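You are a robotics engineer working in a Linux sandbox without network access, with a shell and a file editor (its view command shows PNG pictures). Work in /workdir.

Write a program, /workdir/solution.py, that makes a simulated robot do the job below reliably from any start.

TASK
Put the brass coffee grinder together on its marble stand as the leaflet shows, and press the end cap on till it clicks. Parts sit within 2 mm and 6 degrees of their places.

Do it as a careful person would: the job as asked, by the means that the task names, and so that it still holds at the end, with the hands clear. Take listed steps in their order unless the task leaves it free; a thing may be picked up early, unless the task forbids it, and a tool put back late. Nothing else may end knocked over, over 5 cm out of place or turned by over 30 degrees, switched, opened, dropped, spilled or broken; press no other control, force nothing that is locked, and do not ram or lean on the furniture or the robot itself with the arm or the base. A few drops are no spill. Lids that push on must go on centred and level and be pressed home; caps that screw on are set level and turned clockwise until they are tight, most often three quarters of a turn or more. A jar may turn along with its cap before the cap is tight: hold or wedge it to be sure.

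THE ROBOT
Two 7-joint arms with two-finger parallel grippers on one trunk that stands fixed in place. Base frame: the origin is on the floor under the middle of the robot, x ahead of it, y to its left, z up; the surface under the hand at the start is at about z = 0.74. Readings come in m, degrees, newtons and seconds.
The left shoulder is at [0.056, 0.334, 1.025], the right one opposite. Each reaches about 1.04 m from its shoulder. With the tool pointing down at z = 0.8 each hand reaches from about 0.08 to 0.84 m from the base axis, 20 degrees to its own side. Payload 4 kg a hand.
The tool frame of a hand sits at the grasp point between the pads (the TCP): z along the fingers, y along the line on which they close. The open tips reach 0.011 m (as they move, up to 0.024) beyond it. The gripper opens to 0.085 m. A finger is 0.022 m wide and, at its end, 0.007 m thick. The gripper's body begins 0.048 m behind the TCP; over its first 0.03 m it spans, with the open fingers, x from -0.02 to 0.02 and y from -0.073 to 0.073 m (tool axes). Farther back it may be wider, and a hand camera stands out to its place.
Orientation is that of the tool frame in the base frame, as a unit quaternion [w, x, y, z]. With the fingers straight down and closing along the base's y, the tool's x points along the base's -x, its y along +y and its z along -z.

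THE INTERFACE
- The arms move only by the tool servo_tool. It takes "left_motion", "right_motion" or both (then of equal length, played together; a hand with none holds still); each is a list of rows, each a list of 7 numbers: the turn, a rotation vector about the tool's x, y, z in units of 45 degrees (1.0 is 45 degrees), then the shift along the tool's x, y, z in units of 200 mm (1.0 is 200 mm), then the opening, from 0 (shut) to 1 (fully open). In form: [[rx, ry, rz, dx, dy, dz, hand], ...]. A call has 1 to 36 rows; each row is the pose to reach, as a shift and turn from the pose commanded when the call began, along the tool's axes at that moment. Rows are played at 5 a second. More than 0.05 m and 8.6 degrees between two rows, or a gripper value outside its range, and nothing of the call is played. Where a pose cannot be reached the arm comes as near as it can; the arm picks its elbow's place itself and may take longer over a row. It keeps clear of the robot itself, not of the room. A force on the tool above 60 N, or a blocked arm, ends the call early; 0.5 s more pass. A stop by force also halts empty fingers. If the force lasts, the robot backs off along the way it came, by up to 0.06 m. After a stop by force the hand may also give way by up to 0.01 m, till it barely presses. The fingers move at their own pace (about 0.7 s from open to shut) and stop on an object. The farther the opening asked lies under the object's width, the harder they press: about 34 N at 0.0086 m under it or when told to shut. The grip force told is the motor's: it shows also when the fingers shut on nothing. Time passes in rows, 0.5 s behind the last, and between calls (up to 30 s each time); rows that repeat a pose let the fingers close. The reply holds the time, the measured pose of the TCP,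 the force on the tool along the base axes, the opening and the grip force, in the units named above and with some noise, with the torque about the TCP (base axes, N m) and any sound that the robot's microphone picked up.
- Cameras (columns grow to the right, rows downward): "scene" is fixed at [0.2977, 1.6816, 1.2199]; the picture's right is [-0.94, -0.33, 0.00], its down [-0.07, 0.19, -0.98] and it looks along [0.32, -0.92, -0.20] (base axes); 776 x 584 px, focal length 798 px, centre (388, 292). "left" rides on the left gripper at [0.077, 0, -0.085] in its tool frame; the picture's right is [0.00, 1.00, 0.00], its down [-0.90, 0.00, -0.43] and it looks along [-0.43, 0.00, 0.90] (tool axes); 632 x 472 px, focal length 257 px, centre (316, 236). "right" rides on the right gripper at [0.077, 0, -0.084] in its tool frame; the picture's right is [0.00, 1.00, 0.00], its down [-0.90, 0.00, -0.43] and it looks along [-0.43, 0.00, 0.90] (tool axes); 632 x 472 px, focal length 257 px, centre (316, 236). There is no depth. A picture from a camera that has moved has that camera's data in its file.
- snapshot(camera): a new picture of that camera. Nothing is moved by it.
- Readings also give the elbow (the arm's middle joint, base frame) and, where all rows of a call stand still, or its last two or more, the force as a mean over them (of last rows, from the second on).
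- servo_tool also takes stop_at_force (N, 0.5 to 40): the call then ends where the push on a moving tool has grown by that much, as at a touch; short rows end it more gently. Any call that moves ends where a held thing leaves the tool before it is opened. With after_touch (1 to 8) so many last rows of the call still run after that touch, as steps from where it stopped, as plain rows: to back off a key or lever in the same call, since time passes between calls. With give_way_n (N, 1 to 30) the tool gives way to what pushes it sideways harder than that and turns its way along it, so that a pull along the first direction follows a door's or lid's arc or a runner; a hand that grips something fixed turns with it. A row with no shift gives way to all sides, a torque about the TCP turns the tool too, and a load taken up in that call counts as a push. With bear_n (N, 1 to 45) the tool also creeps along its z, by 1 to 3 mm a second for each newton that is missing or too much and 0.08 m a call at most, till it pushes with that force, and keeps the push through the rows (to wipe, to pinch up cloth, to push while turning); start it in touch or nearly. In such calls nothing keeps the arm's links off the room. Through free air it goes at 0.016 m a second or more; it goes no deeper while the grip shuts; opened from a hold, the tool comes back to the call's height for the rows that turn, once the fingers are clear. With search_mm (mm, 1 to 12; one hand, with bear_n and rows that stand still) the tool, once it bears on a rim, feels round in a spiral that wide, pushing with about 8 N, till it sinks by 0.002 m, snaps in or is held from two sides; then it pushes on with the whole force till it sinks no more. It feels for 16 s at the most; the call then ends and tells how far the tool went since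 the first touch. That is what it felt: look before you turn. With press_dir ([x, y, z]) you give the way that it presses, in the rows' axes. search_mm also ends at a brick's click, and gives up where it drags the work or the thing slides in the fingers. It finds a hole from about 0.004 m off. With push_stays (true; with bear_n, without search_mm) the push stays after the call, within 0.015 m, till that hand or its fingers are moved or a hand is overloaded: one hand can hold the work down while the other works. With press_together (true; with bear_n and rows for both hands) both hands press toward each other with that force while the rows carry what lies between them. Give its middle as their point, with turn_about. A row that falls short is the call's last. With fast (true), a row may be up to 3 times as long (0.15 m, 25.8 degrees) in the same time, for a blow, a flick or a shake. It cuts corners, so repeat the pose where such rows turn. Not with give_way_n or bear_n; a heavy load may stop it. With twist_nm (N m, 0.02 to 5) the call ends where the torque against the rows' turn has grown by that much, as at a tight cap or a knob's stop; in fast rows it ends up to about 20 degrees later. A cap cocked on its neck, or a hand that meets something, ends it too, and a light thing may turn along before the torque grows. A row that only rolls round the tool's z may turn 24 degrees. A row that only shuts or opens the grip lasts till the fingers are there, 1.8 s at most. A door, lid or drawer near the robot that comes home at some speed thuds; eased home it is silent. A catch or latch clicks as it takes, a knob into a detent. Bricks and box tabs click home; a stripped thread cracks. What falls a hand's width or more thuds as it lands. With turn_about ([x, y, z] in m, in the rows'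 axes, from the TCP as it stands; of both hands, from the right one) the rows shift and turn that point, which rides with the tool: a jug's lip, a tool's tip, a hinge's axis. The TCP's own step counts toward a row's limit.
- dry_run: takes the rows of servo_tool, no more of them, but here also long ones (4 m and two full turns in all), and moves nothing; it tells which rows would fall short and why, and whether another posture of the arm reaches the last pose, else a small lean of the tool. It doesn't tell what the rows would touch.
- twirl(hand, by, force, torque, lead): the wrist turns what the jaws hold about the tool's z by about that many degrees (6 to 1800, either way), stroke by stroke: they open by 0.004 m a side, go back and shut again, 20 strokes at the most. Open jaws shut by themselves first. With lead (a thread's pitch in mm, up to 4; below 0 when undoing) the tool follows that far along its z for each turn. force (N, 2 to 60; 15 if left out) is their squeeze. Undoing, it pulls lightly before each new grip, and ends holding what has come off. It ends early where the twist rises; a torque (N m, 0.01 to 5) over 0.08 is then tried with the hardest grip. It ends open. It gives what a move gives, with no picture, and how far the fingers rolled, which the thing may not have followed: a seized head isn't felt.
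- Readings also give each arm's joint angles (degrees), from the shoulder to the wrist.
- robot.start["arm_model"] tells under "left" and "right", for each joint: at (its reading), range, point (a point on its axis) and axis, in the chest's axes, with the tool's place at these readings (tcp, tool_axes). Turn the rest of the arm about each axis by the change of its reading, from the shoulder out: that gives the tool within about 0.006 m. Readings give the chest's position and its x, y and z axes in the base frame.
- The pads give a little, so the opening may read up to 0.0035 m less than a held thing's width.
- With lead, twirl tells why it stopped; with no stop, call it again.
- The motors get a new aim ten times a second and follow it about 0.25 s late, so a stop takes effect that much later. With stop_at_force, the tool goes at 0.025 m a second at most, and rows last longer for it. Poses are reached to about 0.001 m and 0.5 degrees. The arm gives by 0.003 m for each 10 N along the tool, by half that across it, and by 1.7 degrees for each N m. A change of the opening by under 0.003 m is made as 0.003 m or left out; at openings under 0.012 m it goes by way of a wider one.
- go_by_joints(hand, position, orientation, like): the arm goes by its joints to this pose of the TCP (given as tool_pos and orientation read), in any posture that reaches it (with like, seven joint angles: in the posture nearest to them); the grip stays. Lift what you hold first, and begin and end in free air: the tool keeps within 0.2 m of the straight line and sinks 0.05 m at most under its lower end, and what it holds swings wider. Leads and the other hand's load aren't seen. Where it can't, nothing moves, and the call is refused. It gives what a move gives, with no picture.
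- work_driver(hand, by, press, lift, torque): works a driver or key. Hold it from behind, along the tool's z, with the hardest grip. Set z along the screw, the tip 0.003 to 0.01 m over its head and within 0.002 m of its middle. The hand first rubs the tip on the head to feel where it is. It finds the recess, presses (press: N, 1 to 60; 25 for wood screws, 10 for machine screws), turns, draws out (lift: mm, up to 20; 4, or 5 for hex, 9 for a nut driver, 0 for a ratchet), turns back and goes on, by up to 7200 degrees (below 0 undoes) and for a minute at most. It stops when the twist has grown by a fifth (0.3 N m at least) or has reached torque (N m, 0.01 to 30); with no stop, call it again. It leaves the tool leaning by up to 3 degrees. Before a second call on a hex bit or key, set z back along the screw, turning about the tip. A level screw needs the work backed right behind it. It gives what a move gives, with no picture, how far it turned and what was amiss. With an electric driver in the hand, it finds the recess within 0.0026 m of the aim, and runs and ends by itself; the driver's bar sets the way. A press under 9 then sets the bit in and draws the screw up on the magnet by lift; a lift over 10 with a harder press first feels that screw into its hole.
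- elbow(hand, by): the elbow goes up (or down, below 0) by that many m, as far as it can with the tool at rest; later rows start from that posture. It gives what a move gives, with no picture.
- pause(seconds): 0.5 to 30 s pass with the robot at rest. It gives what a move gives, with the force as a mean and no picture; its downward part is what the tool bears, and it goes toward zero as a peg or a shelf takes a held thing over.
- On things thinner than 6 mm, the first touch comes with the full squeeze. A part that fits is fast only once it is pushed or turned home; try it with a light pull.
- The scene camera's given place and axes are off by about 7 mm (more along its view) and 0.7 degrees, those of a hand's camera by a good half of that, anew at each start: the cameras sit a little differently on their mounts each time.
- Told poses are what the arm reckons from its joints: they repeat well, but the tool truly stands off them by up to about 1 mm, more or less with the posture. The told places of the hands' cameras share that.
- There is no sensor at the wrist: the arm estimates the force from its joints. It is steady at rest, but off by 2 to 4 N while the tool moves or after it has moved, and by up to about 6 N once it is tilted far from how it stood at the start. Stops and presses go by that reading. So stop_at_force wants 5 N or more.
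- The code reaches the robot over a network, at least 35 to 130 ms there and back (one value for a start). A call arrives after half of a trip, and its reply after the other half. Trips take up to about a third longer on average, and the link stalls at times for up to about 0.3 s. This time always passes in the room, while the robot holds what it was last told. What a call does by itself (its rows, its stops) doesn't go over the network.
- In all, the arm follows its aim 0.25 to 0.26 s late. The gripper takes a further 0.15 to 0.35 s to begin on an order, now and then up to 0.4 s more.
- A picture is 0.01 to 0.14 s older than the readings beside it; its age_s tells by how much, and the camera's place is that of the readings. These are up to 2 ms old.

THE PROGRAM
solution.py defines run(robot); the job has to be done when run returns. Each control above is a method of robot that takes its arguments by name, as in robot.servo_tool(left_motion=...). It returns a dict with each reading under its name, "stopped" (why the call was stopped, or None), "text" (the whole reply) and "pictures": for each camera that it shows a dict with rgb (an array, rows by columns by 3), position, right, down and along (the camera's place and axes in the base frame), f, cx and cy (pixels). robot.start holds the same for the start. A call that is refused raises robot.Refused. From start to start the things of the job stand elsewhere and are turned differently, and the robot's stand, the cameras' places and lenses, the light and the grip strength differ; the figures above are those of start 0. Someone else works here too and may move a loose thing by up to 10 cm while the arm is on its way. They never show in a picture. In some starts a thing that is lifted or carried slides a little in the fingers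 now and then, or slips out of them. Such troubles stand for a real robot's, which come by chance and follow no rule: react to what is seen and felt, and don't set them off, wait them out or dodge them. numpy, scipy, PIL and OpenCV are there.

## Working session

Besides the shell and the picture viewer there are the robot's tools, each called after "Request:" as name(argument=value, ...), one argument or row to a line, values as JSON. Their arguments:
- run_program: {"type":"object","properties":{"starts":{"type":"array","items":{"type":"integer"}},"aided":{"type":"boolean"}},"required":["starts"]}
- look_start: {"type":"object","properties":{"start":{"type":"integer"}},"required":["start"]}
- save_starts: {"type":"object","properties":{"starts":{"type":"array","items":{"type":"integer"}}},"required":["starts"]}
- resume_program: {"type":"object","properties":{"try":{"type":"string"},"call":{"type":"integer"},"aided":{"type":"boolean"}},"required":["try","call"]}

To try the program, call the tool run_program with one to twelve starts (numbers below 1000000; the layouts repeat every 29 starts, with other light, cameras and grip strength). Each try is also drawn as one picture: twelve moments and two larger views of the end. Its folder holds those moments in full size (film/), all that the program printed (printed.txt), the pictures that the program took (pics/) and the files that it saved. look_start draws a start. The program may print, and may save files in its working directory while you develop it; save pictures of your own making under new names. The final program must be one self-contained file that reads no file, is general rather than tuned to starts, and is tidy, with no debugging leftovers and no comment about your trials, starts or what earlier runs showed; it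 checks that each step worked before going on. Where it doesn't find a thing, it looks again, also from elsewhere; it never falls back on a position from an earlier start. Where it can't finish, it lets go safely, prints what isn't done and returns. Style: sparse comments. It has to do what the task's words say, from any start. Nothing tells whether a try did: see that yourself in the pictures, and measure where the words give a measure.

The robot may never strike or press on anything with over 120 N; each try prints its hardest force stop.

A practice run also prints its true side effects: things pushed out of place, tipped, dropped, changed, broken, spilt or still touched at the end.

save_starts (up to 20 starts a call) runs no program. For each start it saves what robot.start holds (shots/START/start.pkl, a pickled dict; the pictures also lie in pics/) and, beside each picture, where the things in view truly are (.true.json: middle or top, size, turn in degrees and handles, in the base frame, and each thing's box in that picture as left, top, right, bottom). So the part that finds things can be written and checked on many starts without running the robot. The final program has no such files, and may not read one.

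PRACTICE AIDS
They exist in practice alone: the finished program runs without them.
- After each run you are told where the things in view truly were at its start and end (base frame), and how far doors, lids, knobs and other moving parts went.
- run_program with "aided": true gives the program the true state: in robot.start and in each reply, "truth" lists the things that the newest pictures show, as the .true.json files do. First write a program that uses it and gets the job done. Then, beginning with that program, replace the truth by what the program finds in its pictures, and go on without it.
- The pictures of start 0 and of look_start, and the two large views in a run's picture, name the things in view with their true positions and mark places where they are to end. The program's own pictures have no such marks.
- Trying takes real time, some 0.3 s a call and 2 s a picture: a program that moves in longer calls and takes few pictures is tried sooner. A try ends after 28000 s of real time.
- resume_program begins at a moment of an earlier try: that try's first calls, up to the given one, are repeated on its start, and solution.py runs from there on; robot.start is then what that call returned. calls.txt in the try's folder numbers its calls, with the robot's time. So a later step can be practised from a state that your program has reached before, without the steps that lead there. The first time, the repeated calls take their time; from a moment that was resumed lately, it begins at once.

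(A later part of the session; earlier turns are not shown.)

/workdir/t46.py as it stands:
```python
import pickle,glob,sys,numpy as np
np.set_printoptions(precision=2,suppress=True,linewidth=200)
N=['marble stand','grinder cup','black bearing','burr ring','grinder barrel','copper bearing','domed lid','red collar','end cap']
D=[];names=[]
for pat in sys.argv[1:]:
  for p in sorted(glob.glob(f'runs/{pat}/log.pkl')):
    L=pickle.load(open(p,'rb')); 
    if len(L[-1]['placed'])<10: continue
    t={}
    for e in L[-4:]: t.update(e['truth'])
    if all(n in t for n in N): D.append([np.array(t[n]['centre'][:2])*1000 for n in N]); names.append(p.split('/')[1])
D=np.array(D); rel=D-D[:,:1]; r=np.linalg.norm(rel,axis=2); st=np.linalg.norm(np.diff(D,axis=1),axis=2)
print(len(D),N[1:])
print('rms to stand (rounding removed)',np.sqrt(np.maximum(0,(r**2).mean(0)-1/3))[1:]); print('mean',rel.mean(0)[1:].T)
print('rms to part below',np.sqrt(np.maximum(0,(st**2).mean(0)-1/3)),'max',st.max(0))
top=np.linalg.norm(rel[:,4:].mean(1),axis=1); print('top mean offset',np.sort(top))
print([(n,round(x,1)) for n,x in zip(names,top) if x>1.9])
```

Request:
run_program(
  starts=[4002,4008,4014,4034,4035,4036,4037,4038,4039,4040,4041,4042],
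  aided=true,
)

```text
start 4002: the program ran to its end; ended at 738 s after 646 calls; force stops 0; side effects: none; picture: runs/037_start4002/film.png
truly, at the start (base frame, m): marble stand middle [0.488, -0.061, 0.763], turned -44.0 degrees; grinder cup middle [0.729, 0.416, 0.777], turned 58.0 degrees; black bearing middle [0.659, -0.347, 0.757], turned -109.0 degrees; burr spindle middle [0.67, -0.085, 0.827], turned -90.0 degrees; burr ring middle [0.77, 0.336, 0.764], turned 131.0 degrees; grinder barrel middle [0.523, -0.198, 0.783], turned -37.0 degrees; copper bearing middle [0.694, 0.214, 0.76], turned 0.0 degrees; domed lid middle [0.486, 0.077, 0.75], turned 107.0 degrees; red collar middle [0.552, 0.301, 0.756], turned 14.0 degrees; grinder crank middle [0.642, 0.476, 0.766], turned -157.0 degrees; end cap middle [0.671, -0.127, 0.761], turned -161.0 degrees; grinder board middle [0.685, 0.075, 0.753], turned -90.0 degrees; turkish delight box middle [0.764, -0.41, 0.751], turned 6.0 degrees
truly, at the end (base frame, m): marble stand middle [0.453, -0.059, 0.755], turned -43.0 degrees; grinder cup middle [0.453, -0.059, 0.777], turned -1.0 degrees; black bearing middle [0.453, -0.058, 0.804], turned -60.0 degrees; burr ring middle [0.454, -0.059, 0.82], turned 88.0 degrees; grinder barrel middle [0.454, -0.06, 0.857], turned -51.0 degrees; copper bearing middle [0.453, -0.059, 0.89], turned -29.0 degrees; domed lid middle [0.454, -0.059, 0.904], turned 166.0 degrees; red collar middle [0.453, -0.059, 0.919], turned -17.0 degrees; grinder crank middle [0.453, -0.092, 0.936], turned -90.0 degrees; end cap middle [0.453, -0.059, 0.947], turned -126.0 degrees
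truly, parts that move: brown mailer left inner wall turns from 90 (shut) to 0 (open) degrees: 0 at the start, 0 to 0 on the way, 0 at the end; brown mailer left wall top turns from 90 (shut) to 0 (open) degrees: 0 at the start, 0 to 0 on the way, 0 at the end; brown mailer left lid wing turns from 90 (shut) to 0 (open) degrees: 0 at the start, 0 to 0 on the way, 0 at the end
placed 10 clicked True cpu 135

start 4008: the program ran to its end; ended at 770 s after 555 calls; force stops 0; side effects: none; picture: runs/037_start4008/film.png
truly, at the start (base frame, m): marble stand middle [0.509, 0.046, 0.765], turned -55.0 degrees; grinder cup middle [0.487, 0.26, 0.765], turned 43.0 degrees; black bearing middle [0.742, -0.339, 0.76], turned 62.0 degrees; burr spindle middle [0.67, -0.135, 0.827], turned -90.0 degrees; burr ring middle [0.751, 0.26, 0.764], turned 97.0 degrees; grinder barrel middle [0.493, -0.342, 0.776], turned 84.0 degrees; copper bearing middle [0.747, 0.141, 0.76], turned 101.0 degrees; domed lid middle [0.483, -0.253, 0.75], turned 57.0 degrees; red collar middle [0.627, 0.119, 0.756], turned 37.0 degrees; grinder crank middle [0.563, 0.411, 0.766], turned 38.0 degrees; end cap middle [0.706, -0.183, 0.761], turned 91.0 degrees; grinder board middle [0.685, 0.025, 0.753], turned -90.0 degrees
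truly, at the end (base frame, m): marble stand middle [0.54, 0.047, 0.767], turned -55.0 degrees; grinder cup middle [0.54, 0.047, 0.789], turned 29.0 degrees; black bearing middle [0.54, 0.047, 0.816], turned -42.0 degrees; burr spindle middle [0.54, 0.047, 0.884], turned -90.0 degrees; burr ring middle [0.541, 0.047, 0.832], turned 54.0 degrees; grinder barrel middle [0.383, -0.761, 0.763], turned 80.0 degrees; copper bearing middle [0.747, 0.141, 0.76], turned 101.0 degrees; domed lid middle [0.483, -0.252, 0.75], turned 57.0 degrees; red collar middle [0.627, 0.119, 0.756], turned 37.0 degrees; grinder crank middle [0.563, 0.411, 0.766], turned 38.0 degrees; end cap middle [0.706, -0.183, 0.761], turned 90.0 degrees; grinder board middle [0.685, 0.025, 0.753], turned -90.0 degrees; grinder leaflet middle [0.99, 0.052, 0.873], turned -83.0 degrees; turkish delight box middle [0.764, -0.46, 0.751], turned 6.0 degrees
truly, parts that move: brown mailer left inner wall turns from 90 (shut) to 0 (open) degrees: 0 at the start, 0 to 0 on the way, 0 at the end; brown mailer left wall top turns from 90 (shut) to 0 (open) degrees: 0 at the start, 0 to 0 on the way, 0 at the end; brown mailer left lid wing turns from 90 (shut) to 0 (open) degrees: 0 at the start, 0 to 0 on the way, 0 at the end
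Trying again: the barrel slipped out of the fingers
Trying again: the barrel is nowhere to be seen
Trying again: the barrel is nowhere to be seen
Trying again: the barrel is nowhere to be seen
Trying again: the barrel is nowhere to be seen
Trying again: the barrel is nowhere to be seen
Trying again: the barrel is nowhere to be seen
Trying again: the barrel is nowhere to be seen
KeyboardInterrupt
placed 4 clicked False cpu 123

start 4014: the program ran to its end; ended at 499 s after 513 calls; force stops 0; side effects: none; picture: runs/037_start4014/film.png
truly, at the start (base frame, m): marble stand middle [0.549, 0.03, 0.767], turned -143.0 degrees; grinder cup middle [0.526, 0.221, 0.777], turned 70.0 degrees; black bearing middle [0.751, -0.121, 0.76], turned 7.0 degrees; burr spindle middle [0.67, -0.135, 0.827], turned -90.0 degrees; burr ring middle [0.754, 0.244, 0.764], turned -141.0 degrees; grinder barrel middle [0.471, -0.277, 0.762], turned -91.0 degrees; copper bearing middle [0.748, 0.109, 0.76], turned -18.0 degrees; domed lid middle [0.612, -0.29, 0.762], turned 149.0 degrees; red collar middle [0.522, 0.346, 0.756], turned -16.0 degrees; grinder crank middle [0.677, 0.375, 0.766], turned 171.0 degrees; end cap middle [0.662, -0.178, 0.761], turned -88.0 degrees; grinder board middle [0.685, 0.025, 0.753], turned -90.0 degrees
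truly, at the end (base frame, m): marble stand middle [0.549, 0.03, 0.767], turned -142.0 degrees; grinder cup middle [0.55, 0.029, 0.789], turned 72.0 degrees; black bearing middle [0.549, 0.029, 0.816], turned -25.0 degrees; burr ring middle [0.549, 0.029, 0.832], turned -168.0 degrees; grinder barrel middle [0.549, 0.029, 0.869], turned -111.0 degrees; copper bearing middle [0.55, 0.029, 0.902], turned -45.0 degrees; domed lid middle [0.55, 0.029, 0.916], turned 120.0 degrees; red collar middle [0.55, 0.028, 0.931], turned -6.0 degrees; grinder crank middle [0.551, -0.005, 0.947], turned -89.0 degrees; end cap middle [0.551, 0.028, 0.958], turned -87.0 degrees
truly, parts that move: brown mailer left inner wall turns from 90 (shut) to 0 (open) degrees: 0 at the start, 0 to 0 on the way, 0 at the end; brown mailer left wall top turns from 90 (shut) to 0 (open) degrees: 0 at the start, 0 to 0 on the way, 0 at the end
Trying again: the barrel slipped out of the fingers
placed 10 clicked True cpu 74

start 4034: the program ran to its end; ended at 591 s after 625 calls; force stops 0; side effects: none; picture: runs/037_start4034/film.png
truly, at the start (base frame, m): marble stand middle [0.499, 0.038, 0.764], turned 79.0 degrees; grinder cup middle [0.502, 0.205, 0.771], turned 80.0 degrees; black bearing middle [0.731, -0.225, 0.76], turned -123.0 degrees; burr spindle middle [0.67, -0.135, 0.827], turned -90.0 degrees; burr ring middle [0.649, 0.212, 0.764], turned -116.0 degrees; grinder barrel middle [0.529, -0.148, 0.783], turned 153.0 degrees; copper bearing middle [0.753, 0.236, 0.76], turned -1.0 degrees; domed lid middle [0.537, -0.336, 0.762], turned -99.0 degrees; red collar middle [0.583, 0.43, 0.756], turned 96.0 degrees; grinder crank middle [0.497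, 0.34, 0.762], turned 13.0 degrees; end cap middle [0.665, -0.265, 0.761], turned -131.0 degrees; grinder board middle [0.685, 0.025, 0.753], turned -90.0 degrees
truly, at the end (base frame, m): marble stand middle [0.54, 0.04, 0.767], turned 76.0 degrees; grinder cup middle [0.541, 0.04, 0.789], turned 109.0 degrees; black bearing middle [0.541, 0.039, 0.816], turned -95.0 degrees; burr ring middle [0.542, 0.04, 0.832], turned -133.0 degrees; grinder barrel middle [0.542, 0.039, 0.869], turned 153.0 degrees; copper bearing middle [0.541, 0.04, 0.902], turned -31.0 degrees; domed lid middle [0.541, 0.04, 0.916], turned -128.0 degrees; red collar middle [0.541, 0.039, 0.931], turned 93.0 degrees; grinder crank middle [0.542, 0.006, 0.947], turned -89.0 degrees; end cap middle [0.542, 0.039, 0.958], turned -146.0 degrees
truly, parts that move: brown mailer left inner wall turns from 90 (shut) to 0 (open) degrees: 0 at the start, 0 to 0 on the way, 0 at the end; brown mailer left wall top turns from 90 (shut) to 0 (open) degrees: 0 at the start, 0 to 0 on the way, 0 at the end; brown mailer left lid wing turns from 90 (shut) to 0 (open) degrees: 0 at the start, 0 to 0 on the way, 0 at the end
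placed 10 clicked True cpu 77

start 4035: the program ran to its end; ended at 533 s after 533 calls; force stops 0; side effects: none; picture: runs/037_start4035/film.png
truly, at the start (base frame, m): marble stand middle [0.602, -0.004, 0.767], turned -95.0 degrees; grinder cup middle [0.525, 0.289, 0.777], turned 25.0 degrees; black bearing middle [0.761, -0.306, 0.76], turned -172.0 degrees; burr spindle middle [0.67, -0.185, 0.827], turned -90.0 degrees; burr ring middle [0.76, 0.059, 0.764], turned 16.0 degrees; grinder barrel middle [0.459, -0.39, 0.762], turned 85.0 degrees; copper bearing middle [0.74, 0.233, 0.76], turned -29.0 degrees; domed lid middle [0.596, -0.395, 0.762], turned 119.0 degrees; grinder crank middle [0.497, 0.165, 0.762], turned 141.0 degrees; end cap middle [0.72, -0.368, 0.761], turned 159.0 degrees; grinder board middle [0.685, -0.025, 0.753], turned -90.0 degrees
truly, at the end (base frame, m): marble stand middle [0.602, -0.004, 0.767], turned -95.0 degrees; grinder cup middle [0.602, -0.004, 0.789], turned 25.0 degrees; black bearing middle [0.602, -0.003, 0.816], turned 156.0 degrees; burr ring middle [0.602, -0.004, 0.832], turned -13.0 degrees; grinder barrel middle [0.603, -0.004, 0.869], turned -71.0 degrees; copper bearing middle [0.602, -0.004, 0.902], turned -41.0 degrees; domed lid middle [0.603, -0.004, 0.916], turned 104.0 degrees; red collar middle [0.602, -0.003, 0.931], turned 180.0 degrees; grinder crank middle [0.603, -0.037, 0.947], turned -91.0 degrees; end cap middle [0.603, -0.004, 0.958], turned -141.0 degrees
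truly, parts that move: brown mailer left inner wall turns from 90 (shut) to 0 (open) degrees: 0 at the start, 0 to 0 on the way, 0 at the end; brown mailer left lid wing turns from 90 (shut) to 0 (open) degrees: 0 at the start, 0 to 0 on the way, 0 at the end
placed 10 clicked True cpu 72

start 4036: the program ran to its end; ended at 550 s after 547 calls; force stops 0; side effects: none; picture: runs/037_start4036/film.png
truly, at the start (base frame, m): marble stand middle [0.607, 0.047, 0.767], turned -102.0 degrees; grinder cup middle [0.531, 0.165, 0.765], turned -24.0 degrees; black bearing middle [0.727, -0.348, 0.76], turned 54.0 degrees; burr spindle middle [0.72, -0.135, 0.827], turned -90.0 degrees; burr ring middle [0.72, 0.195, 0.764], turned -38.0 degrees; grinder barrel middle [0.653, -0.079, 0.783], turned -6.0 degrees; copper bearing middle [0.796, 0.246, 0.76], turned -164.0 degrees; domed lid middle [0.632, -0.215, 0.762], turned 179.0 degrees; red collar middle [0.743, 0.431, 0.756], turned 32.0 degrees; grinder crank middle [0.779, 0.349, 0.766], turned 27.0 degrees; end cap middle [0.775, -0.251, 0.761], turned 156.0 degrees
truly, at the end (base frame, m): marble stand middle [0.607, 0.047, 0.767], turned -102.0 degrees; grinder cup middle [0.608, 0.046, 0.789], turned -24.0 degrees; black bearing middle [0.607, 0.047, 0.816], turned -4.0 degrees; burr ring middle [0.607, 0.046, 0.832], turned -52.0 degrees; grinder barrel middle [0.607, 0.045, 0.869], turned -6.0 degrees; copper bearing middle [0.607, 0.046, 0.902], turned 166.0 degrees; domed lid middle [0.608, 0.047, 0.916], turned 179.0 degrees; red collar middle [0.607, 0.047, 0.931], turned 24.0 degrees; grinder crank middle [0.607, 0.014, 0.948], turned -91.0 degrees; end cap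 middle [0.607, 0.047, 0.958], turned -174.0 degrees
truly, parts that move: brown mailer left lid wing turns from 90 (shut) to 0 (open) degrees: 0 at the start, 0 to 0 on the way, 0 at the end
placed 10 clicked True cpu 81

start 4037: the program ran to its end; ended at 597 s after 538 calls; force stops 0; side effects: none; picture: runs/037_start4037/film.png
truly, at the start (base frame, m): marble stand middle [0.509, 0.046, 0.765], turned -55.0 degrees; grinder cup middle [0.487, 0.26, 0.765], turned 42.0 degrees; black bearing middle [0.742, -0.339, 0.76], turned 62.0 degrees; burr spindle middle [0.67, -0.135, 0.827], turned -90.0 degrees; burr ring middle [0.751, 0.26, 0.764], turned 97.0 degrees; grinder barrel middle [0.493, -0.342, 0.776], turned 84.0 degrees; copper bearing middle [0.747, 0.141, 0.76], turned 101.0 degrees; domed lid middle [0.483, -0.253, 0.75], turned 57.0 degrees; red collar middle [0.627, 0.119, 0.756], turned 37.0 degrees; grinder crank middle [0.563, 0.411, 0.766], turned 38.0 degrees; end cap middle [0.706, -0.183, 0.761], turned 90.0 degrees; grinder board middle [0.685, 0.025, 0.753], turned -90.0 degrees
truly, at the end (base frame, m): marble stand middle [0.537, 0.046, 0.767], turned -56.0 degrees; grinder cup middle [0.538, 0.046, 0.789], turned 29.0 degrees; black bearing middle [0.538, 0.046, 0.816], turned 20.0 degrees; burr ring middle [0.538, 0.046, 0.832], turned 56.0 degrees; grinder barrel middle [0.538, 0.046, 0.869], turned 55.0 degrees; copper bearing middle [0.538, 0.046, 0.902], turned 75.0 degrees; domed lid middle [0.538, 0.047, 0.916], turned 1.0 degrees; red collar middle [0.538, 0.046, 0.931], turned 39.0 degrees; grinder crank middle [0.539, 0.013, 0.948], turned -90.0 degrees; end cap middle [0.539,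 0.046, 0.958], turned 121.0 degrees
truly, parts that move: brown mailer left inner wall turns from 90 (shut) to 0 (open) degrees: 0 at the start, 0 to 0 on the way, 0 at the end; brown mailer left wall top turns from 90 (shut) to 0 (open) degrees: 0 at the start, 0 to 0 on the way, 0 at the end; brown mailer left lid wing turns from 90 (shut) to 0 (open) degrees: 0 at the start, 0 to 0 on the way, 0 at the end
placed 10 clicked True cpu 74

start 4038: the program ran to its end; ended at 714 s after 641 calls; force stops 0; side effects: none; picture: runs/037_start4038/film.png
truly, at the start (base frame, m): marble stand middle [0.535, 0.079, 0.767], turned 55.0 degrees; grinder cup middle [0.622, 0.34, 0.777], turned -72.0 degrees; black bearing middle [0.74, -0.178, 0.76], turned -55.0 degrees; burr spindle middle [0.67, -0.085, 0.827], turned -90.0 degrees; burr ring middle [0.767, 0.328, 0.764], turned -64.0 degrees; grinder barrel middle [0.477, -0.096, 0.762], turned 90.0 degrees; copper bearing middle [0.697, 0.253, 0.76], turned -34.0 degrees; domed lid middle [0.495, -0.279, 0.75], turned 39.0 degrees; red collar middle [0.512, 0.218, 0.749], turned -68.0 degrees; grinder crank middle [0.491, 0.4, 0.749], turned -96.0 degrees; end cap middle [0.713, -0.301, 0.761], turned -158.0 degrees; grinder board middle [0.685, 0.075, 0.753], turned -90.0 degrees
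truly, at the end (base frame, m): marble stand middle [0.535, 0.079, 0.767], turned 55.0 degrees; grinder cup middle [0.536, 0.079, 0.789], turned -104.0 degrees; black bearing middle [0.536, 0.079, 0.816], turned -73.0 degrees; burr ring middle [0.536, 0.079, 0.832], turned -109.0 degrees; grinder barrel middle [0.536, 0.079, 0.869], turned 31.0 degrees; copper bearing middle [0.536, 0.079, 0.902], turned -47.0 degrees; domed lid middle [0.536, 0.079, 0.916], turned -5.0 degrees; red collar middle [0.537, 0.079, 0.931], turned -5.0 degrees; grinder crank middle [0.537, 0.045, 0.948], turned -90.0 degrees; end cap middle [0.537, 0.078, 0.958], turned -89.0 degrees
truly, parts that move: brown mailer left inner wall turns from 90 (shut) to 0 (open) degrees: 0 at the start, 0 to 0 on the way, 0 at the end; brown mailer left wall top turns from 90 (shut) to 0 (open) degrees: 0 at the start, 0 to 0 on the way, 0 at the end; brown mailer left lid wing turns from 90 (shut) to 0 (open) degrees: 0 at the start, 0 to 0 on the way, 0 at the end
Trying again: the fingers did not close on the black bearing
placed 10 clicked True cpu 111

start 4039: the program ran to its end; ended at 526 s after 536 calls; force stops 0; side effects: none; picture: runs/037_start4039/film.png
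truly, at the start (base frame, m): marble stand middle [0.582, -0.111, 0.767], turned -28.0 degrees; grinder cup middle [0.496, 0.038, 0.77], turned 59.0 degrees; black bearing middle [0.649, -0.353, 0.76], turned -80.0 degrees; burr spindle middle [0.67, -0.235, 0.827], turned -90.0 degrees; burr ring middle [0.642, 0.173, 0.764], turned -108.0 degrees; grinder barrel middle [0.46, -0.285, 0.762], turned -91.0 degrees; copper bearing middle [0.728, 0.136, 0.76], turned 27.0 degrees; domed lid middle [0.583, -0.489, 0.762], turned 162.0 degrees; red collar middle [0.511, 0.298, 0.749], turned 66.0 degrees; grinder crank middle [0.479, 0.173, 0.754], turned 50.0 degrees; end cap middle [0.726, -0.473, 0.761], turned -28.0 degrees
truly, at the end (base frame, m): marble stand middle [0.582, -0.111, 0.767], turned -28.0 degrees; grinder cup middle [0.582, -0.111, 0.789], turned 89.0 degrees; black bearing middle [0.582, -0.111, 0.816], turned -48.0 degrees; burr ring middle [0.582, -0.11, 0.832], turned -92.0 degrees; grinder barrel middle [0.582, -0.111, 0.869], turned -150.0 degrees; copper bearing middle [0.582, -0.111, 0.902], turned -122.0 degrees; domed lid middle [0.583, -0.111, 0.916], turned 147.0 degrees; red collar middle [0.582, -0.111, 0.931], turned 143.0 degrees; grinder crank middle [0.582, -0.144, 0.948], turned -90.0 degrees; end cap middle [0.582, -0.111, 0.958], turned 32.0 degrees
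truly, parts that move: brown mailer left inner wall turns from 90 (shut) to 0 (open) degrees: 0 at the start, 0 to 0 on the way, 0 at the end; brown mailer left lid wing turns from 90 (shut) to 0 (open) degrees: 0 at the start, 0 to 0 on the way, 0 at the end
placed 10 clicked True cpu 78

start 4040: the program ran to its end; ended at 554 s after 583 calls; force stops 0; side effects: none; picture: runs/037_start4040/film.png
truly, at the start (base frame, m): marble stand middle [0.487, -0.016, 0.764], turned 94.0 degrees; grinder cup middle [0.673, 0.29, 0.777], turned 171.0 degrees; black bearing middle [0.716, -0.442, 0.76], turned 132.0 degrees; burr spindle middle [0.658, -0.229, 0.827], turned -90.0 degrees; burr ring middle [0.689, 0.187, 0.764], turned 28.0 degrees; grinder barrel middle [0.532, -0.189, 0.783], turned -49.0 degrees; copper bearing middle [0.744, 0.114, 0.76], turned -76.0 degrees; domed lid middle [0.579, -0.45, 0.762], turned -103.0 degrees; red collar middle [0.619, 0.025, 0.756], turned -122.0 degrees; grinder crank middle [0.553, 0.204, 0.766], turned -51.0 degrees; end cap middle [0.707, -0.223, 0.761], turned 21.0 degrees; grinder board middle [0.672, -0.069, 0.753], turned -90.0 degrees
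truly, at the end (base frame, m): marble stand middle [0.523, -0.017, 0.767], turned 94.0 degrees; grinder cup middle [0.524, -0.016, 0.789], turned 125.0 degrees; black bearing middle [0.523, -0.016, 0.816], turned 177.0 degrees; burr ring middle [0.523, -0.017, 0.832], turned 15.0 degrees; grinder barrel middle [0.524, -0.016, 0.869], turned -46.0 degrees; copper bearing middle [0.524, -0.016, 0.902], turned -104.0 degrees; domed lid middle [0.523, -0.016, 0.916], turned -132.0 degrees; red collar middle [0.523, -0.015, 0.931], turned -121.0 degrees; grinder crank middle [0.524, -0.048, 0.948], turned -89.0 degrees; end cap middle [0.524, -0.015, 0.958], turned -10.0 degrees
truly, parts that move: brown mailer left inner wall turns from 90 (shut) to 0 (open) degrees: 0 at the start, 0 to 0 on the way, 0 at the end; brown mailer left lid wing turns from 90 (shut) to 0 (open) degrees: 0 at the start, 0 to 0 on the way, 0 at the end
placed 10 clicked True cpu 77

start 4041: the program ran to its end; ended at 537 s after 579 calls; force stops 0; side effects: none; picture: runs/037_start4041/film.png
truly, at the start (base frame, m): marble stand middle [0.535, 0.053, 0.767], turned -106.0 degrees; grinder cup middle [0.553, 0.2, 0.777], turned -132.0 degrees; black bearing middle [0.737, -0.069, 0.76], turned -169.0 degrees; burr spindle middle [0.67, -0.085, 0.827], turned -90.0 degrees; burr ring middle [0.763, 0.328, 0.764], turned -93.0 degrees; grinder barrel middle [0.575, -0.099, 0.783], turned 136.0 degrees; copper bearing middle [0.67, 0.203, 0.76], turned -74.0 degrees; domed lid middle [0.561, -0.315, 0.762], turned -56.0 degrees; red collar middle [0.707, 0.468, 0.756], turned 149.0 degrees; grinder crank middle [0.488, 0.349, 0.761], turned 32.0 degrees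; end cap middle [0.741, -0.198, 0.761], turned 117.0 degrees; grinder board middle [0.685, 0.075, 0.753], turned -90.0 degrees
truly, at the end (base frame, m): marble stand middle [0.535, 0.053, 0.767], turned -106.0 degrees; grinder cup middle [0.535, 0.052, 0.789], turned -133.0 degrees; black bearing middle [0.535, 0.053, 0.816], turned 161.0 degrees; burr ring middle [0.536, 0.052, 0.832], turned -138.0 degrees; grinder barrel middle [0.535, 0.053, 0.869], turned 136.0 degrees; copper bearing middle [0.535, 0.053, 0.902], turned -89.0 degrees; domed lid middle [0.535, 0.053, 0.916], turned -87.0 degrees; red collar middle [0.535, 0.053, 0.931], turned 119.0 degrees; grinder crank middle [0.536, 0.02, 0.948], turned -89.0 degrees; end cap middle [0.535, 0.053, 0.958], turned 166.0 degrees
truly, parts that move: brown mailer left inner wall turns from 90 (shut) to 0 (open) degrees: 0 at the start, 0 to 0 on the way, 0 at the end; brown mailer left wall top turns from 90 (shut) to 0 (open) degrees: 0 at the start, 0 to 0 on the way, 0 at the end
placed 10 clicked True cpu 77

start 4042: the program ran to its end; ended at 561 s after 568 calls; force stops 0; side effects: none; picture: runs/037_start4042/film.png
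truly, at the start (base frame, m): marble stand middle [0.511, 0.086, 0.766], turned -121.0 degrees; grinder cup middle [0.483, 0.223, 0.765], turned 60.0 degrees; black bearing middle [0.723, -0.318, 0.76], turned 91.0 degrees; burr spindle middle [0.67, -0.085, 0.827], turned -90.0 degrees; burr ring middle [0.644, 0.314, 0.764], turned 73.0 degrees; grinder barrel middle [0.525, -0.108, 0.783], turned -139.0 degrees; copper bearing middle [0.692, 0.205, 0.76], turned -166.0 degrees; domed lid middle [0.573, -0.287, 0.762], turned -96.0 degrees; red collar middle [0.545, 0.445, 0.756], turned -16.0 degrees; grinder crank middle [0.739, 0.369, 0.766], turned 111.0 degrees; end cap middle [0.638, -0.034, 0.761], turned -86.0 degrees; grinder board middle [0.685, 0.075, 0.753], turned -90.0 degrees
truly, at the end (base frame, m): marble stand middle [0.537, 0.088, 0.767], turned -123.0 degrees; grinder cup middle [0.538, 0.088, 0.789], turned 60.0 degrees; black bearing middle [0.538, 0.088, 0.816], turned -37.0 degrees; burr ring middle [0.537, 0.088, 0.832], turned 57.0 degrees; grinder barrel middle [0.538, 0.087, 0.869], turned -152.0 degrees; copper bearing middle [0.538, 0.087, 0.902], turned 180.0 degrees; domed lid middle [0.538, 0.088, 0.916], turned -126.0 degrees; red collar middle [0.539, 0.088, 0.931], turned -6.0 degrees; grinder crank middle [0.539, 0.055, 0.948], turned -90.0 degrees; end cap middle [0.539, 0.088, 0.958], turned -55.0 degrees
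truly, parts that move: brown mailer left inner wall turns from 90 (shut) to 0 (open) degrees: 0 at the start, 0 to 0 on the way, 0 at the end; brown mailer left wall top turns from 90 (shut) to 0 (open) degrees: 0 at the start, 0 to 0 on the way, 0 at the end; brown mailer left lid wing turns from 90 (shut) to 0 (open) degrees: 0 at the start, 0 to 0 on the way, 0 at the end; brown mailer left back ear turns from 90 (shut) to 0 (open) degrees: 0 at the start, 0 to 0 on the way, 0 at the end
placed 10 clicked True cpu 82
```

```bash
cd /workdir && export OMP_NUM_THREADS=1 && python summ.py '037_*'; python t46.py '037_*' | tail -15; sed -n '/===== barrel/,$p' runs/037_start4008/notes.txt | head -70
```

```text
start4002 |cup drag L30 a2>1 |blac R0 a2>0 |spin L60 a2>8 P13/N >-1 |burr L45 a2>1 |barr L60 a3>1 |copp L30 a4>2 |lid L0 a4>1 |red L0 a2>0 |cran L0 a3>1 yaw-90 yaw-90 |end R0 R0 R0 R0 a2>0 P8/25.1N >-3 yaw-90
start4008 |cup drag L30 a2>1 |blac R0 a2>2 |spin L60 a3>8 P13/33.5N >-0 |burr L45 a3>1 |barr R60 !slip !the right arm cannot reach there !unseen !the right arm cannot reach there !unseen !the right arm cannot reach there !unseen !the right arm cannot reach there !unseen !the right arm cannot reach there !unseen !the right arm cannot reach there !unseen !the right arm cannot reach there !unseen
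start4014 |cup L30 a2>1 |blac L45 a2>3 |spin L60 a2>8 P14/29.2N >-2 |burr L45 a3>1 |barr R90 !slip R60 a2>2 |copp L30 a5>1 |lid R0 a4>-0 |red L30 a2>1 |cran L0 a2>1 yaw-89 yaw-89 |end R0 a2>1 P8/19.3N >-1 yaw-89
start4034 |cup drag L30 a2>2 |blac R30 a2>2 |spin R60 a3>9 P15/32.5N >-1 |burr L45 a2>1 |barr R60 e1 e2 a2>2 |copp L30 a4>3 |lid R0 a6>0 |red L30 a3>2 |cran L0 a2>0 yaw-89 yaw-89 |end R0 e1 e2 e3 e4 e5 e6 e1 e2 e3 e4 e5 a4>-1 P6/14.9N >-2 yaw-89
start4035 |cup L30 a2>1 |blac R0 a2>2 |spin L60 a2>9 P19/36.6N >-1 |burr L45 a2>1 |barr R90 a3>1 |copp L30 a4>2 |lid R0 a5>0 |red L30 a2>0 |cran L15 a3>0 yaw-90 yaw-90 |end R0 a3>2 P9/23.1N >-0 yaw-91
start4036 |cup L30 a2>1 |blac R0 a2>2 |spin L60 a3>8 P17/37.4N >-0 |burr L45 a2>1 |barr R60 a3>1 |copp L30 a5>1 |lid R15 a5>-0 |red L30 a2>-0 |cran L45 !ref a2>0 yaw-90 yaw-90 |end R15 a2>2 P8/19.4N >-0 yaw-91
start4037 |cup drag L30 a2>1 |blac R0 a2>2 |spin L60 a2>9 P14/31.1N >-1 |burr L45 a2>2 P5/15.4N >-0 |barr R60 a2>1 |copp L30 a4>4 P3/7.1N >1 |lid R0 a4>1 |red L30 a2>0 |cran L30 !ref a2>0 yaw-93 yaw-93 aim yaw-91 |end R0 a3>1 P9/23.7N >-1 yaw-90
start4038 |cup L30 a3>0 |blac R0 !grasp R30 R0 a2>3 |spin L60 a3>7 P13/31.4N >-1 |burr L45 a3>0 |barr R60 a2>1 |copp L30 a5>2 |lid R0 a5>-1 |red L45 a3>1 |cran *L105 handover a3>1 yaw-90 yaw-90 |end R0 e1 e2 e3 e4 e5 a3>-0 P11/21.1N >-5 yaw-90 P9/25.4N
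start4039 |cup L30 a2>1 |blac R30 a3>2 |spin R60 a2>8 P16/39.5N >-1 |burr L45 a2>1 |barr R90 a2>1 |copp L45 !ref a6>3 |lid R0 a4>-0 |red L45 a3>2 |cran L30 !ref a2>1 yaw-90 yaw-90 |end R0 a3>0 P6/15.5N >-1 yaw-90
start4040 |cup drag L30 a2>-0 |blac R30 a2>3 |spin R60 a3>9 P14/30.6N >-1 |burr L45 a2>0 |barr R60 a3>2 P10/16.2N >-7 |copp L30 a5>2 |lid R0 a5>0 |red L30 a3>0 |cran L30 a3>-0 yaw-89 yaw-89 |end R0 a2>0 P8/18.7N >-1 yaw-89
start4041 |cup L30 a2>1 |blac L45 a2>4 P3/6.4N >1 |spin L60 a2>11 P14/33.9N >-1 |burr L45 a2>2 |barr L60 a3>2 P9/24.6N >-1 |copp L30 a4>4 P3/7.2N >1 |lid R0 a4>1 |red L30 a3>0 |cran L0 !ref a3>1 yaw-90 yaw-90 |end R0 a3>0 P10/24.9N >-4 yaw-89
start4042 |cup drag L30 a2>1 |blac R30 !ref a2>3 |spin R60 a3>9 P17/35.9N >-1 |burr L45 a3>2 |barr R60 a2>2 |copp L30 a5>2 |lid R0 a5>-0 |red L30 a2>0 |cran L0 a3>0 yaw-90 yaw-90 |end R0 a3>2 P9/21.8N >1 yaw-90
11 ['grinder cup', 'black bearing', 'burr ring', 'grinder barrel', 'copper bearing', 'domed lid', 'red collar', 'end cap']
rms to stand (rounding removed) [0.82 0.7  0.87 1.18 0.76 0.87 1.26 1.6 ]
mean [[ 0.64  0.36  0.55  0.73  0.55  0.82  0.64  1.09]
 [-0.18  0.09 -0.18 -0.45 -0.18  0.09  0.   -0.18]]
rms to part below [0.82 0.63 0.82 0.82 0.55 0.63 0.82 0.55] max [1.41 1.41 1.41 1.41 1.41 1.41 1.41 1.41]
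top mean offset [0.   0.2  0.45 0.63 0.63 1.22 1.41 1.46 1.52 1.52 1.72]
[]
[232 276s] ===== barrel
[232 276s] POSE barrel tilt 17 true 17 [1.2 1.  0.2]
[232 276s] plan barrel right True 60 [-32.  68. -25.  56.  -7.  98. -23.]
[236 283s] confirm barrel 1.19 [-2.5  0.9 -0.4] 16
[241 290s] hold 0.56 [ 1.1  0.2 -1.8] [-0.1  3.8  0.3]
[244 296s]   reply go_by_joints stopped (right hand): the held thing left the tool; the commanded pose is now the measured one []
[245 298s] TROUBLE the barrel slipped out of the fingers
[250 306s] search barrel []
[262 321s] park left
[265 326s] search barrel [(0.28, [548, 408, 783])]
[279 347s] search barrel [(0.39, [544, 415, 783]), (0.15, [574, 46, 805]), (0.09, [550, 370, 775])]
[285 360s] TROUBLE the right arm cannot reach there
[291 368s] search barrel [(0.14, [552, 413, 776]), (0.1, [499, 51, 806]), (0.27, [567, 48, 805]), (0.16, [541, -15, 805])]
[291 368s] TROUBLE the barrel is nowhere to be seen
[295 375s] search barrel []
[309 392s] search barrel [(0.28, [549, 409, 783]), (0.16, [518, 26, 804])]
[323 414s] search barrel [(0.41, [544, 415, 783]), (0.25, [568, 39, 805])]
[329 424s] TROUBLE the right arm cannot reach there
[335 432s] search barrel [(0.16, [563, 399, 775]), (0.13, [571, 48, 804]), (0.09, [499, 50, 806]), (0.12, [524, -9, 805])]
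[335 432s] TROUBLE the barrel is nowhere to be seen
[339 439s] search barrel []
[353 456s] search barrel [(0.31, [548, 409, 783]), (0.11, [583, 52, 806]), (0.14, [517, 23, 805])]
[367 479s] search barrel [(0.41, [544, 415, 783]), (0.27, [569, 39, 805])]
[373 490s] TROUBLE the right arm cannot reach there
[379 499s] search barrel [(0.15, [562, 400, 783]), (0.27, [568, 48, 804]), (0.06, [499, 57, 805]), (0.15, [541, -16, 806])]
[379 499s] TROUBLE the barrel is nowhere to be seen
[383 507s] search barrel []
[397 525s] search barrel [(0.29, [553, 407, 783]), (0.14, [510, 44, 805])]
[411 548s] search barrel [(0.38, [544, 415, 783]), (0.15, [574, 45, 805])]
[417 559s] TROUBLE the right arm cannot reach there
[423 568s] search barrel [(0.19, [564, 393, 776]), (0.26, [568, 34, 805]), (0.06, [492, 56, 805]), (0.15, [539, -16, 805])]
[423 568s] TROUBLE the barrel is nowhere to be seen
[427 576s] search barrel []
[441 593s] search barrel [(0.29, [553, 407, 783])]
[455 617s] search barrel [(0.4, [544, 415, 783]), (0.15, [574, 44, 806])]
[461 628s] TROUBLE the right arm cannot reach there
[467 636s] search barrel [(0.16, [545, 417, 776]), (0.1, [500, 46, 806]), (0.17, [570, 40, 805]), (0.17, [541, -16, 806])]
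[467 636s] TROUBLE the barrel is nowhere to be seen
[471 645s] search barrel []
[485 663s] search barrel [(0.28, [551, 410, 783]), (0.11, [507, 32, 805])]
[499 685s] search barrel [(0.37, [545, 415, 783]), (0.23, [569, 38, 805])]
[505 696s] TROUBLE the right arm cannot reach there
[511 704s] search barrel [(0.22, [546, 411, 776]), (0.1, [500, 50, 806]), (0.15, [571, 45, 805]), (0.16, [540, -16, 805])]
[511 704s] TROUBLE the barrel is nowhere to be seen
[515 713s] search barrel []
[529 729s] search barrel [(0.32, [548, 409, 783]), (0.12, [516, 30, 804])]
[543 751s] search barrel [(0.39, [544, 415, 783]), (0.23, [569, 38, 805])]
[549 762s] TROUBLE the right arm cannot reach there
[555 770s] search barrel [(0.18, [556, 414, 775]), (0.21, [568, 47, 804]), (0.16, [540, -15, 805])]
[555 770s] TROUBLE the barrel is nowhere to be seen
[555 770s] Traceback (most recent call last):
  File "solution.py", line 2245, in run
    job.work()
    ~~~~~~~~^^
  File "solution.py", line 2108, in work
    self.fit_part(step)
    ~~~~~~~~~~~~~^^^^^^
  File "solution.py", line 2195, in fit_part
    super().fit_part(step)
    ~~~~~~~~~~~~~~~~^^^^^^
  File "solution.py", line 2049, in fit_part
    elif arm := arm or self.fetch(step):
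                       ~~~~~~~~~~^^^^^^
  File "solution.py", line 1782, in fetch
    pose = self.locate(step.part)
  File "solution.py", line 1576, in locate
    self.seek([shape], self.last_seen[shape])
    ~~~~~~~~~^^^^^^^^^^^^^^^^^^^^^^^^^^^^^^^^
  File "solution.py", line 1568, in seek
    views = views[-11:] + self.overview(arm, [y], x)
```

View /workdir/runs/037_start4008/film.png

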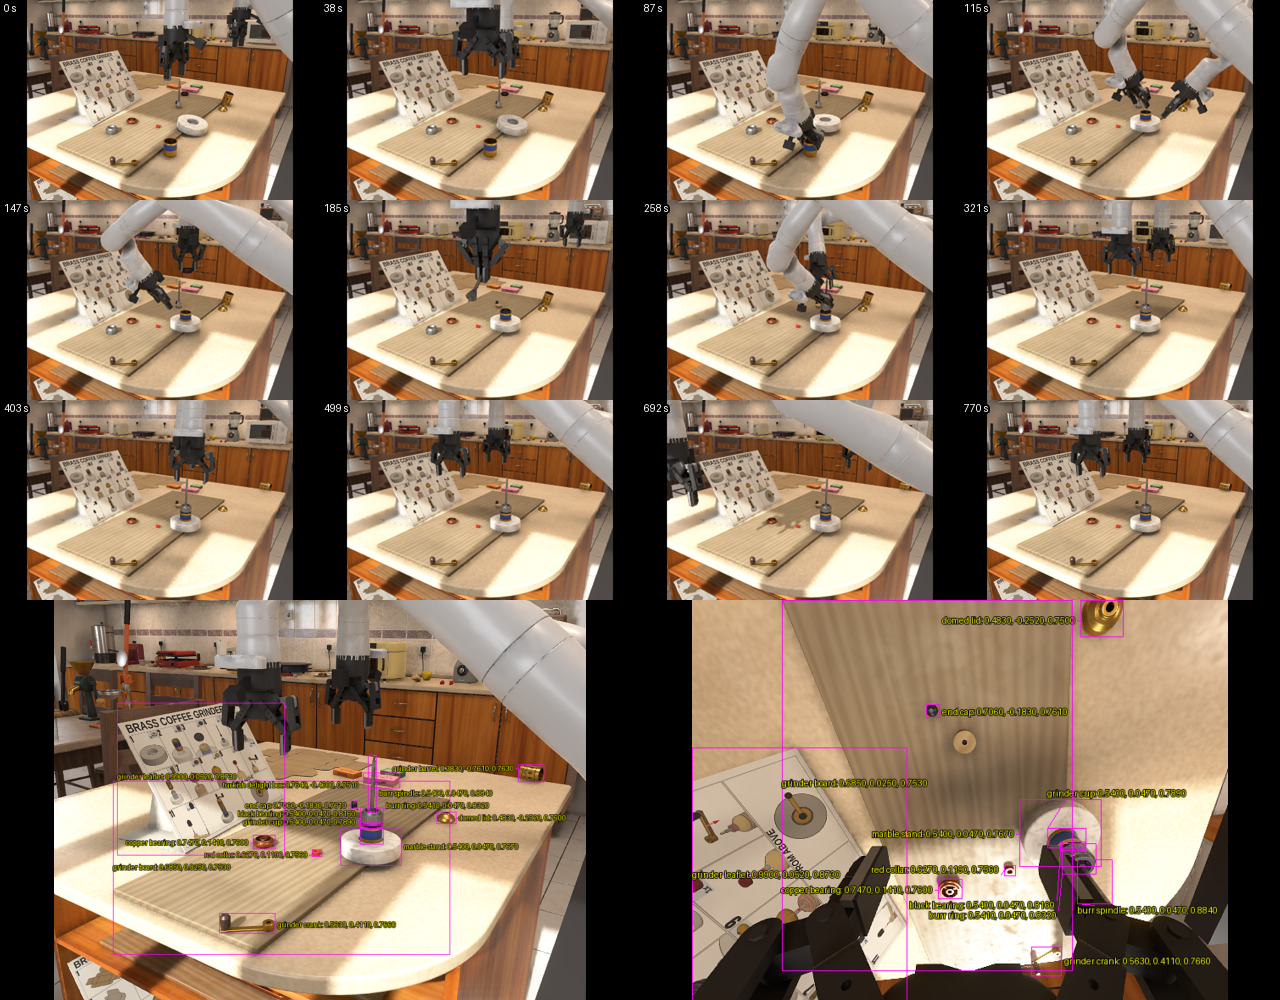

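```bash
cd /workdir && cat src/i_find.py
```

```text
# Finding things

SEARCH_ORDER = [STAND, CUP, BARREL, BLACK, COPPER, RING, LID, CRANK, SPINDLE, COLLAR, CAP]
SWEEPS = {"left": (0.5, 0.32, 0.14), "right": (-0.54, -0.37, -0.2, -0.03)}
FAINT, LIKELY, SURE = 0.22, 0.55, 0.8
THRESHOLDS = (0.7, 0.7, 0.65, 0.47)


def mosaic(views, points, mix):
    """The mean of what the views show at the points, and how many of them do."""
    total = sum(sample(view.paint(mix), view.project(points)) for view in views)
    return total[..., 0] / (total[..., 1] + 0.01), total[..., 1]


def nearest_views(views, point):
    views = [view for view in views if in_sight(view, point[None])[0]]
    return sorted(views, key=lambda view: np.linalg.norm(view.camera.p - point))[:3]


def best_of(options):
    return max(options, key=lambda option: option[0], default=(0, None))


class Finder(Planner):
    """Finds the things on the table."""

    def overview(self, arm, ys, x=0.6):
        views, arm.opening = [], 0 if arm.held else FULL_OPEN
        for y in ys:
            tool = Pose([x, y, 0.99], leaning(-80 * arm.side, 0))
            if self.gap(tool, FULL_OPEN, self.obstacles()) < 0.028:
                tool = tool + 0.04 * EZ
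            self.travel(arm, tool)
            views.append(self.look(arm))
        return views

    def survey(self):
        """Passes each camera over its half of the table, calibrates it and finds what is there."""
        self.clutter, views = grid((300, 700, 0), 20) + [0.65, 0, TABLE + 0.165], []
        for k, arm in enumerate(self.arms):
            own = self.overview(arm, SWEEPS[arm.name])
            arm.mount = calibrate(own)
            for view in own:
                view.camera = view.hands[k][0] @ arm.mount
            views += own
            self.park(arm)
        self.things[BOARD] = self.find_board(views)
        self.things[HOLDER] = self.things[BOARD] @ HOLDER_ON_BOARD
        for shape in SEARCH_ORDER:
            self.search(views, shape)
        self.seek(SEARCH_ORDER, near=0.6 * EX)
        self.clutter = self.find_clutter(views)

    def find_board(self, views):
        pose, shifts = Pose([0.68, 0, TABLE]), grid((130, 200, 0), 2.5)
        outline = BOARD.outline(EZ, 0.03)
        outline, scores = outline[outline[:, 2] > BOARD.height - MM], 0
        for k, sign in itertools.product((0, 1), (-1, 1)):
            edge = outline[np.isclose(outline[:, k] * sign, BOARD.boxes[1][0, k])]
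            scores += sweep(views, pose.to_world(edge[:, :3]), edge[:, 3:6], shifts, 1.0)
        return fit(views, BOARD, pose + shifts[scores.argmax()], freedom([3, 3, 0], 0, 1))

    def find_clutter(self, views):
        """Points on the leaflet, which leans back behind the board, and on coloured packets beside it."""
        wall = grid((0, 420, 130), 20) + [0.165, 0, 0.13]
        wall[:, 0] += 0.38 * wall[:, 2]
        points = self.table_grid()
        tops = points + 0.022 * EZ
        vivid = mosaic(views, tops, dict(vivid=1))[0] > 0.6
        vivid = cv2.morphologyEx(vivid.astype(np.uint8), cv2.MORPH_OPEN, np.ones((3, 3))) > 0
        tops = tops[vivid & (points[..., 2] == TABLE) & (points[..., 1] < self.things[BOARD].p[1])][::2]
        for shape, pose in self.occluders():
            tops = tops[np.linalg.norm(flat(tops - pose.to_world(shape.middle)), axis=1) > shape.reach + 0.02]
        return np.vstack([self.things[BOARD].to_world(wall), tops])

    def table_grid(self):
        """Places on and around the board."""
        x, y = np.meshgrid(np.arange(-0.42, 0.19, 0.004), np.arange(-0.7, 0.45, 0.004), indexing="ij")
        points = self.things[BOARD].to_world(np.dstack([x, y, 0 * x]))
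        points[..., 2] = self.floor(points)
        return points

    def likely_spots(self, views, shape, near, reach):
        """The places that are most of the part's colour and not taken by something else."""
        points = self.table_grid() + min(shape.height / 2, shape.radius) * EZ
        paint, seen = mosaic(views, points, shape.patches[0][0])
        seen = np.minimum(seen, 1) * (self.table_room(points) > 0)
        size = shape.radius / 0.004 * (1.2 if shape is CRANK else 0.6)
        inner, outer = (cv2.GaussianBlur(paint * seen, (0, 0), s) / (cv2.GaussianBlur(seen, (0, 0), s) + 0.05)
                        for s in (size, 2.5 * size))
        heat = inner - outer
        if shape is STAND:
            around = toward(np.arange(0, 360, 20))
            rims = np.vstack([around * 0.061, around * 0.0245]) + 0.015 * EZ
            heat = 0.2 * heat + sweep(views, rims, np.cross(EZ, flat(rims)) * 20, points, 2.0)
        peaks = (heat == cv2.dilate(heat, np.ones((9, 9)))) & (heat > 0.02) & (seen > 0.5)
        peaks &= np.linalg.norm(flat(points - near), axis=2) < reach
        spots = points[peaks][np.argsort(-heat[peaks])]
        return [spot for spot in spots[:60] if not self.taken(shape, spot)][:16]

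    def taken(self, shape, point):
        if shape in self.last_seen and np.linalg.norm(flat(self.clutter - point), axis=1).min() < 7 * MM:
            return True
        others = [] if shape is STAND else self.occluders(shape, HOLDER)
        return any(solid.outside(pose.to_local(point)) < 3 * MM for other, pose in others for solid in other.solids)

    def board_edge(self, point):
        """How far a point is inside the board's nearest edge, and the way out over it."""
        board = self.things[BOARD]
        local = board.to_local(point)[:2]
        inside = BOARD.boxes[1][0, :2] - np.abs(local)
        k = inside.argmin()
        return inside[k], np.sign(local[k]) * board.R[:, k]

    def stances(self, shape, spot):
        """The ways a part can stand, lean on the board's edge or lie at a spot, in groups."""
        def resting(R, floor=None):
            pose = Pose(spot - R @ shape.middle, R)
            hull = pose.to_world(shape.hull)
            return pose - (hull[:, 2] - (floor or self.floor(hull))).min() * EZ

        inside, outward = self.board_edge(spot)
        floors = [TABLE, TABLE + BOARD.height] if abs(inside) < 0.012 else [self.floor(spot)]
        yaws = np.arange(-180, 180, 7.5 if shape in (CRANK, SPINDLE) else 15)
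        upright = spin(EZ, yaws if shape is CRANK else [0])
        rolls = {CRANK: (90, -90), SPINDLE: (94,)}.get(shape, (90,))
        groups = [[resting(R, floor) for R in upright for floor in floors if shape is not SPINDLE]]
        if -np.abs(shape.hull[:, :2]).max() - 0.012 < inside < 0.008 and shape is not SPINDLE:
            tilts = (12,) if shape in (CRANK, STAND) else (12, 24, 36, 48)
            groups.append([resting(spin(np.cross(EZ, outward), tilt) @ R) for R in upright for tilt in tilts])
        if shape is not STAND:
            groups.append([resting(spin(EZ, yaw) @ spin(EX, roll), self.floor(spot)) for yaw in yaws for roll in rolls])
        if shape is SPINDLE and STAND in self.things and np.linalg.norm(spot - self.things[STAND].p) < 0.15:
            yaws = bearing(self.things[STAND].p - spot) + np.arange(-30, 31, 6)
            groups += [[resting(R @ spin(EY, tilt)) for R in spin(EZ, yaws) for tilt in tilts]
                       for tilts in ((80, 73), (64, 56, 48))]
        if shape not in (STAND, SPINDLE, COLLAR):
            over = spin(EY, -14 * (shape is CRANK)) @ spin(EX, 180)
            groups.append([resting(R @ over, self.floor(spot)) for R in upright])
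        return groups

    def snap(self, views, shape, pose, shifts):
        """Fits a part near a pose; returns a score and the pose."""
        others = [other for other in self.occluders(shape) if np.linalg.norm(other[1].p - pose.p) < 0.15]
        scores = slide(views, [(shape, pose)], shifts, others) + 0.5 * contrast(views, shape, pose, shifts)
        pose = pose + shifts[scores.argmax()]
        if min(pose.tilt, 180 - pose.tilt) < 0.1:
            pose = fit(views, shape, pose, freedom([3, 3, 0.1], 0, 8 * (shape is CRANK)), others)
        else:
            pose = fit(views, shape, pose, freedom(3, 6, 8), others)
            foot = shape.hull[(shape.hull @ pose.R[2]).argmin()]
            sight, over = pose.to_world(foot) - views[0].camera.p, pose.to_world(foot)[2] - TABLE
            over -= BOARD.height * (over > BOARD.height / 2)
            if abs(over) < 5 * MM:
                grounded = pose - sight * over / sight[2]
                pose = fit(views, shape, grounded, freedom([3, 3, 0.1], 4, 4), others, (2, 1.5), foot)
        return likeness(views, shape, pose, others), pose

    def identify(self, views, shape, spot):
        """The best fitting stance of the part about a spot: score and pose."""
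        views, found = nearest_views(views, spot), []
        for k, group in enumerate(self.stances(shape, spot) if views else []):
            tried = []
            for pose in group:
                shifts = grid((16, 16, 0), 4) if shape.radius > 0.02 else grid((6, 6, 0), 3)
                if shape in (CRANK, SPINDLE):
                    along = flat(pose.R @ shape.middle if shape is SPINDLE else pose.R[:, 0] * shape.middle[0])
                    shifts = np.vstack([shifts + t * along for t in np.linspace(-1, 1, 7)])
                scores = contrast(views, shape, pose, shifts)
                tried.append((scores.max(), pose + shifts[scores.argmax()]))
            for colours, pose in sorted(tried, key=lambda option: -option[0])[:4]:
                if colours > 0.05:
                    score, pose = self.snap(views, shape, pose, grid((5, 5, 0), 1))
                    score += 0.2 * (shape is SPINDLE and score > 0.45)  # it shows little colour
                    found.append((score - 0.04 * (k > 0) - 0.03 * (pose.tilt > 120), pose))
        return best_of(found)

    def on_stack(self, views, step):
        """The best fit of a part that may have fallen on its seat or hang askew over it: score and pose."""
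        seat, found = self.seat(step).p, []
        views = nearest_views(views, seat + step.part.height * EZ)
        leans = [(0.2, 0)] + [(3 if step.part is SPINDLE else 12, heading) for heading in range(0, 360, 45)]
        for tilt, heading in leans if views else []:
            pose = Pose(seat + 8 * MM * EZ, spin(toward(heading), tilt) @ spin(EZ, -90))
            score, pose = self.snap(views, step.part, pose, grid((6, 6, 8), 1.5))
            found.append((score - 0.003 * pose.tilt + 0.3 * (step.part is SPINDLE and score > 0.33), pose))
        return best_of(found)

    def search(self, views, shape, near=np.zeros(3), reach=9.0, enough=LIKELY):
        """Looks for a part in the views, and notes it if it is there."""
        found = []
        if shape is SPINDLE and shape not in self.dropped:
            score, pose = self.snap(views, shape, self.things[HOLDER], grid((8, 8, 0), 1))
            found.append((score + 0.6 * (score > FAINT), pose))
        if shape in self.dropped and self.over_stand(near):
            found.append(self.on_stack(views, next(step for step in STEPS if step.part is shape)))
        for k, spot in enumerate(self.likely_spots(views, shape, near, reach)):
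            if best_of(found)[0] > SURE + 0.15 * (k < 3 and shape is not SPINDLE):
                break
            score, pose = self.identify(views, shape, spot)
            if pose and not self.taken(shape, pose.to_world(shape.middle)):
                found.append((score, pose))
        score, pose = best_of(found)
        self.note('search', shape.name, [(round(float(s), 2), p.to_world(shape.middle)) for s, p in found if p])
        if score > enough:
            self.remember(shape, pose)

    def confirm(self, shape, arm):
        """Takes a close look at a part; returns its pose, or None where it is gone."""
        views, last = [self.look(arm)], self.things[shape]
        score, pose = self.snap(views, shape, last, grid((6, 6, 0), 1))
        self.note('confirm', shape.name, round(score, 2), (pose.p - last.p) * 1000, round(pose.tilt))
        self.forget(shape)
        score += 0.35 * (shape is SPINDLE and last.tilt < 45)
        if score < SURE:
            self.search(views, shape, last.p, 0.15, max(score + 0.1, LIKELY))
        if shape not in self.things and score > LIKELY:
            self.remember(shape, pose)
        return self.things.get(shape)

    def seek(self, shapes, near):
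        """Looks for those of the things that aren't known: near a place first, then from ever more places."""
        views = []
        for attempt, (x, enough) in enumerate(zip((np.clip(near[0], 0.5, 0.65), 0.6, 0.46, 0.68), THRESHOLDS)):
            missing = [shape for shape in shapes if shape not in self.things]
            for arm in self.arms if missing else []:
                ys = np.array(SWEEPS[arm.name]) + 0.04 * (attempt - 1) * arm.side
                if attempt == 0:
                    ys = near[1] + arm.side * np.array([0.1, -0.02]) if near[1] * arm.side > 0 else []
                for y in ys:
                    with contextlib.suppress(Trouble):
                        views = views[-11:] + self.overview(arm, [y], x)
            for shape in missing if views else []:
                self.search(views, shape, near, 9.0 if attempt else 0.16, enough)
        for shape in shapes:
            if shape not in self.things:
                raise Trouble(f"the {shape.name} is nowhere to be seen")

    def locate(self, shape):
        self.seek([shape], self.last_seen[shape])
        return self.things[shape]
```

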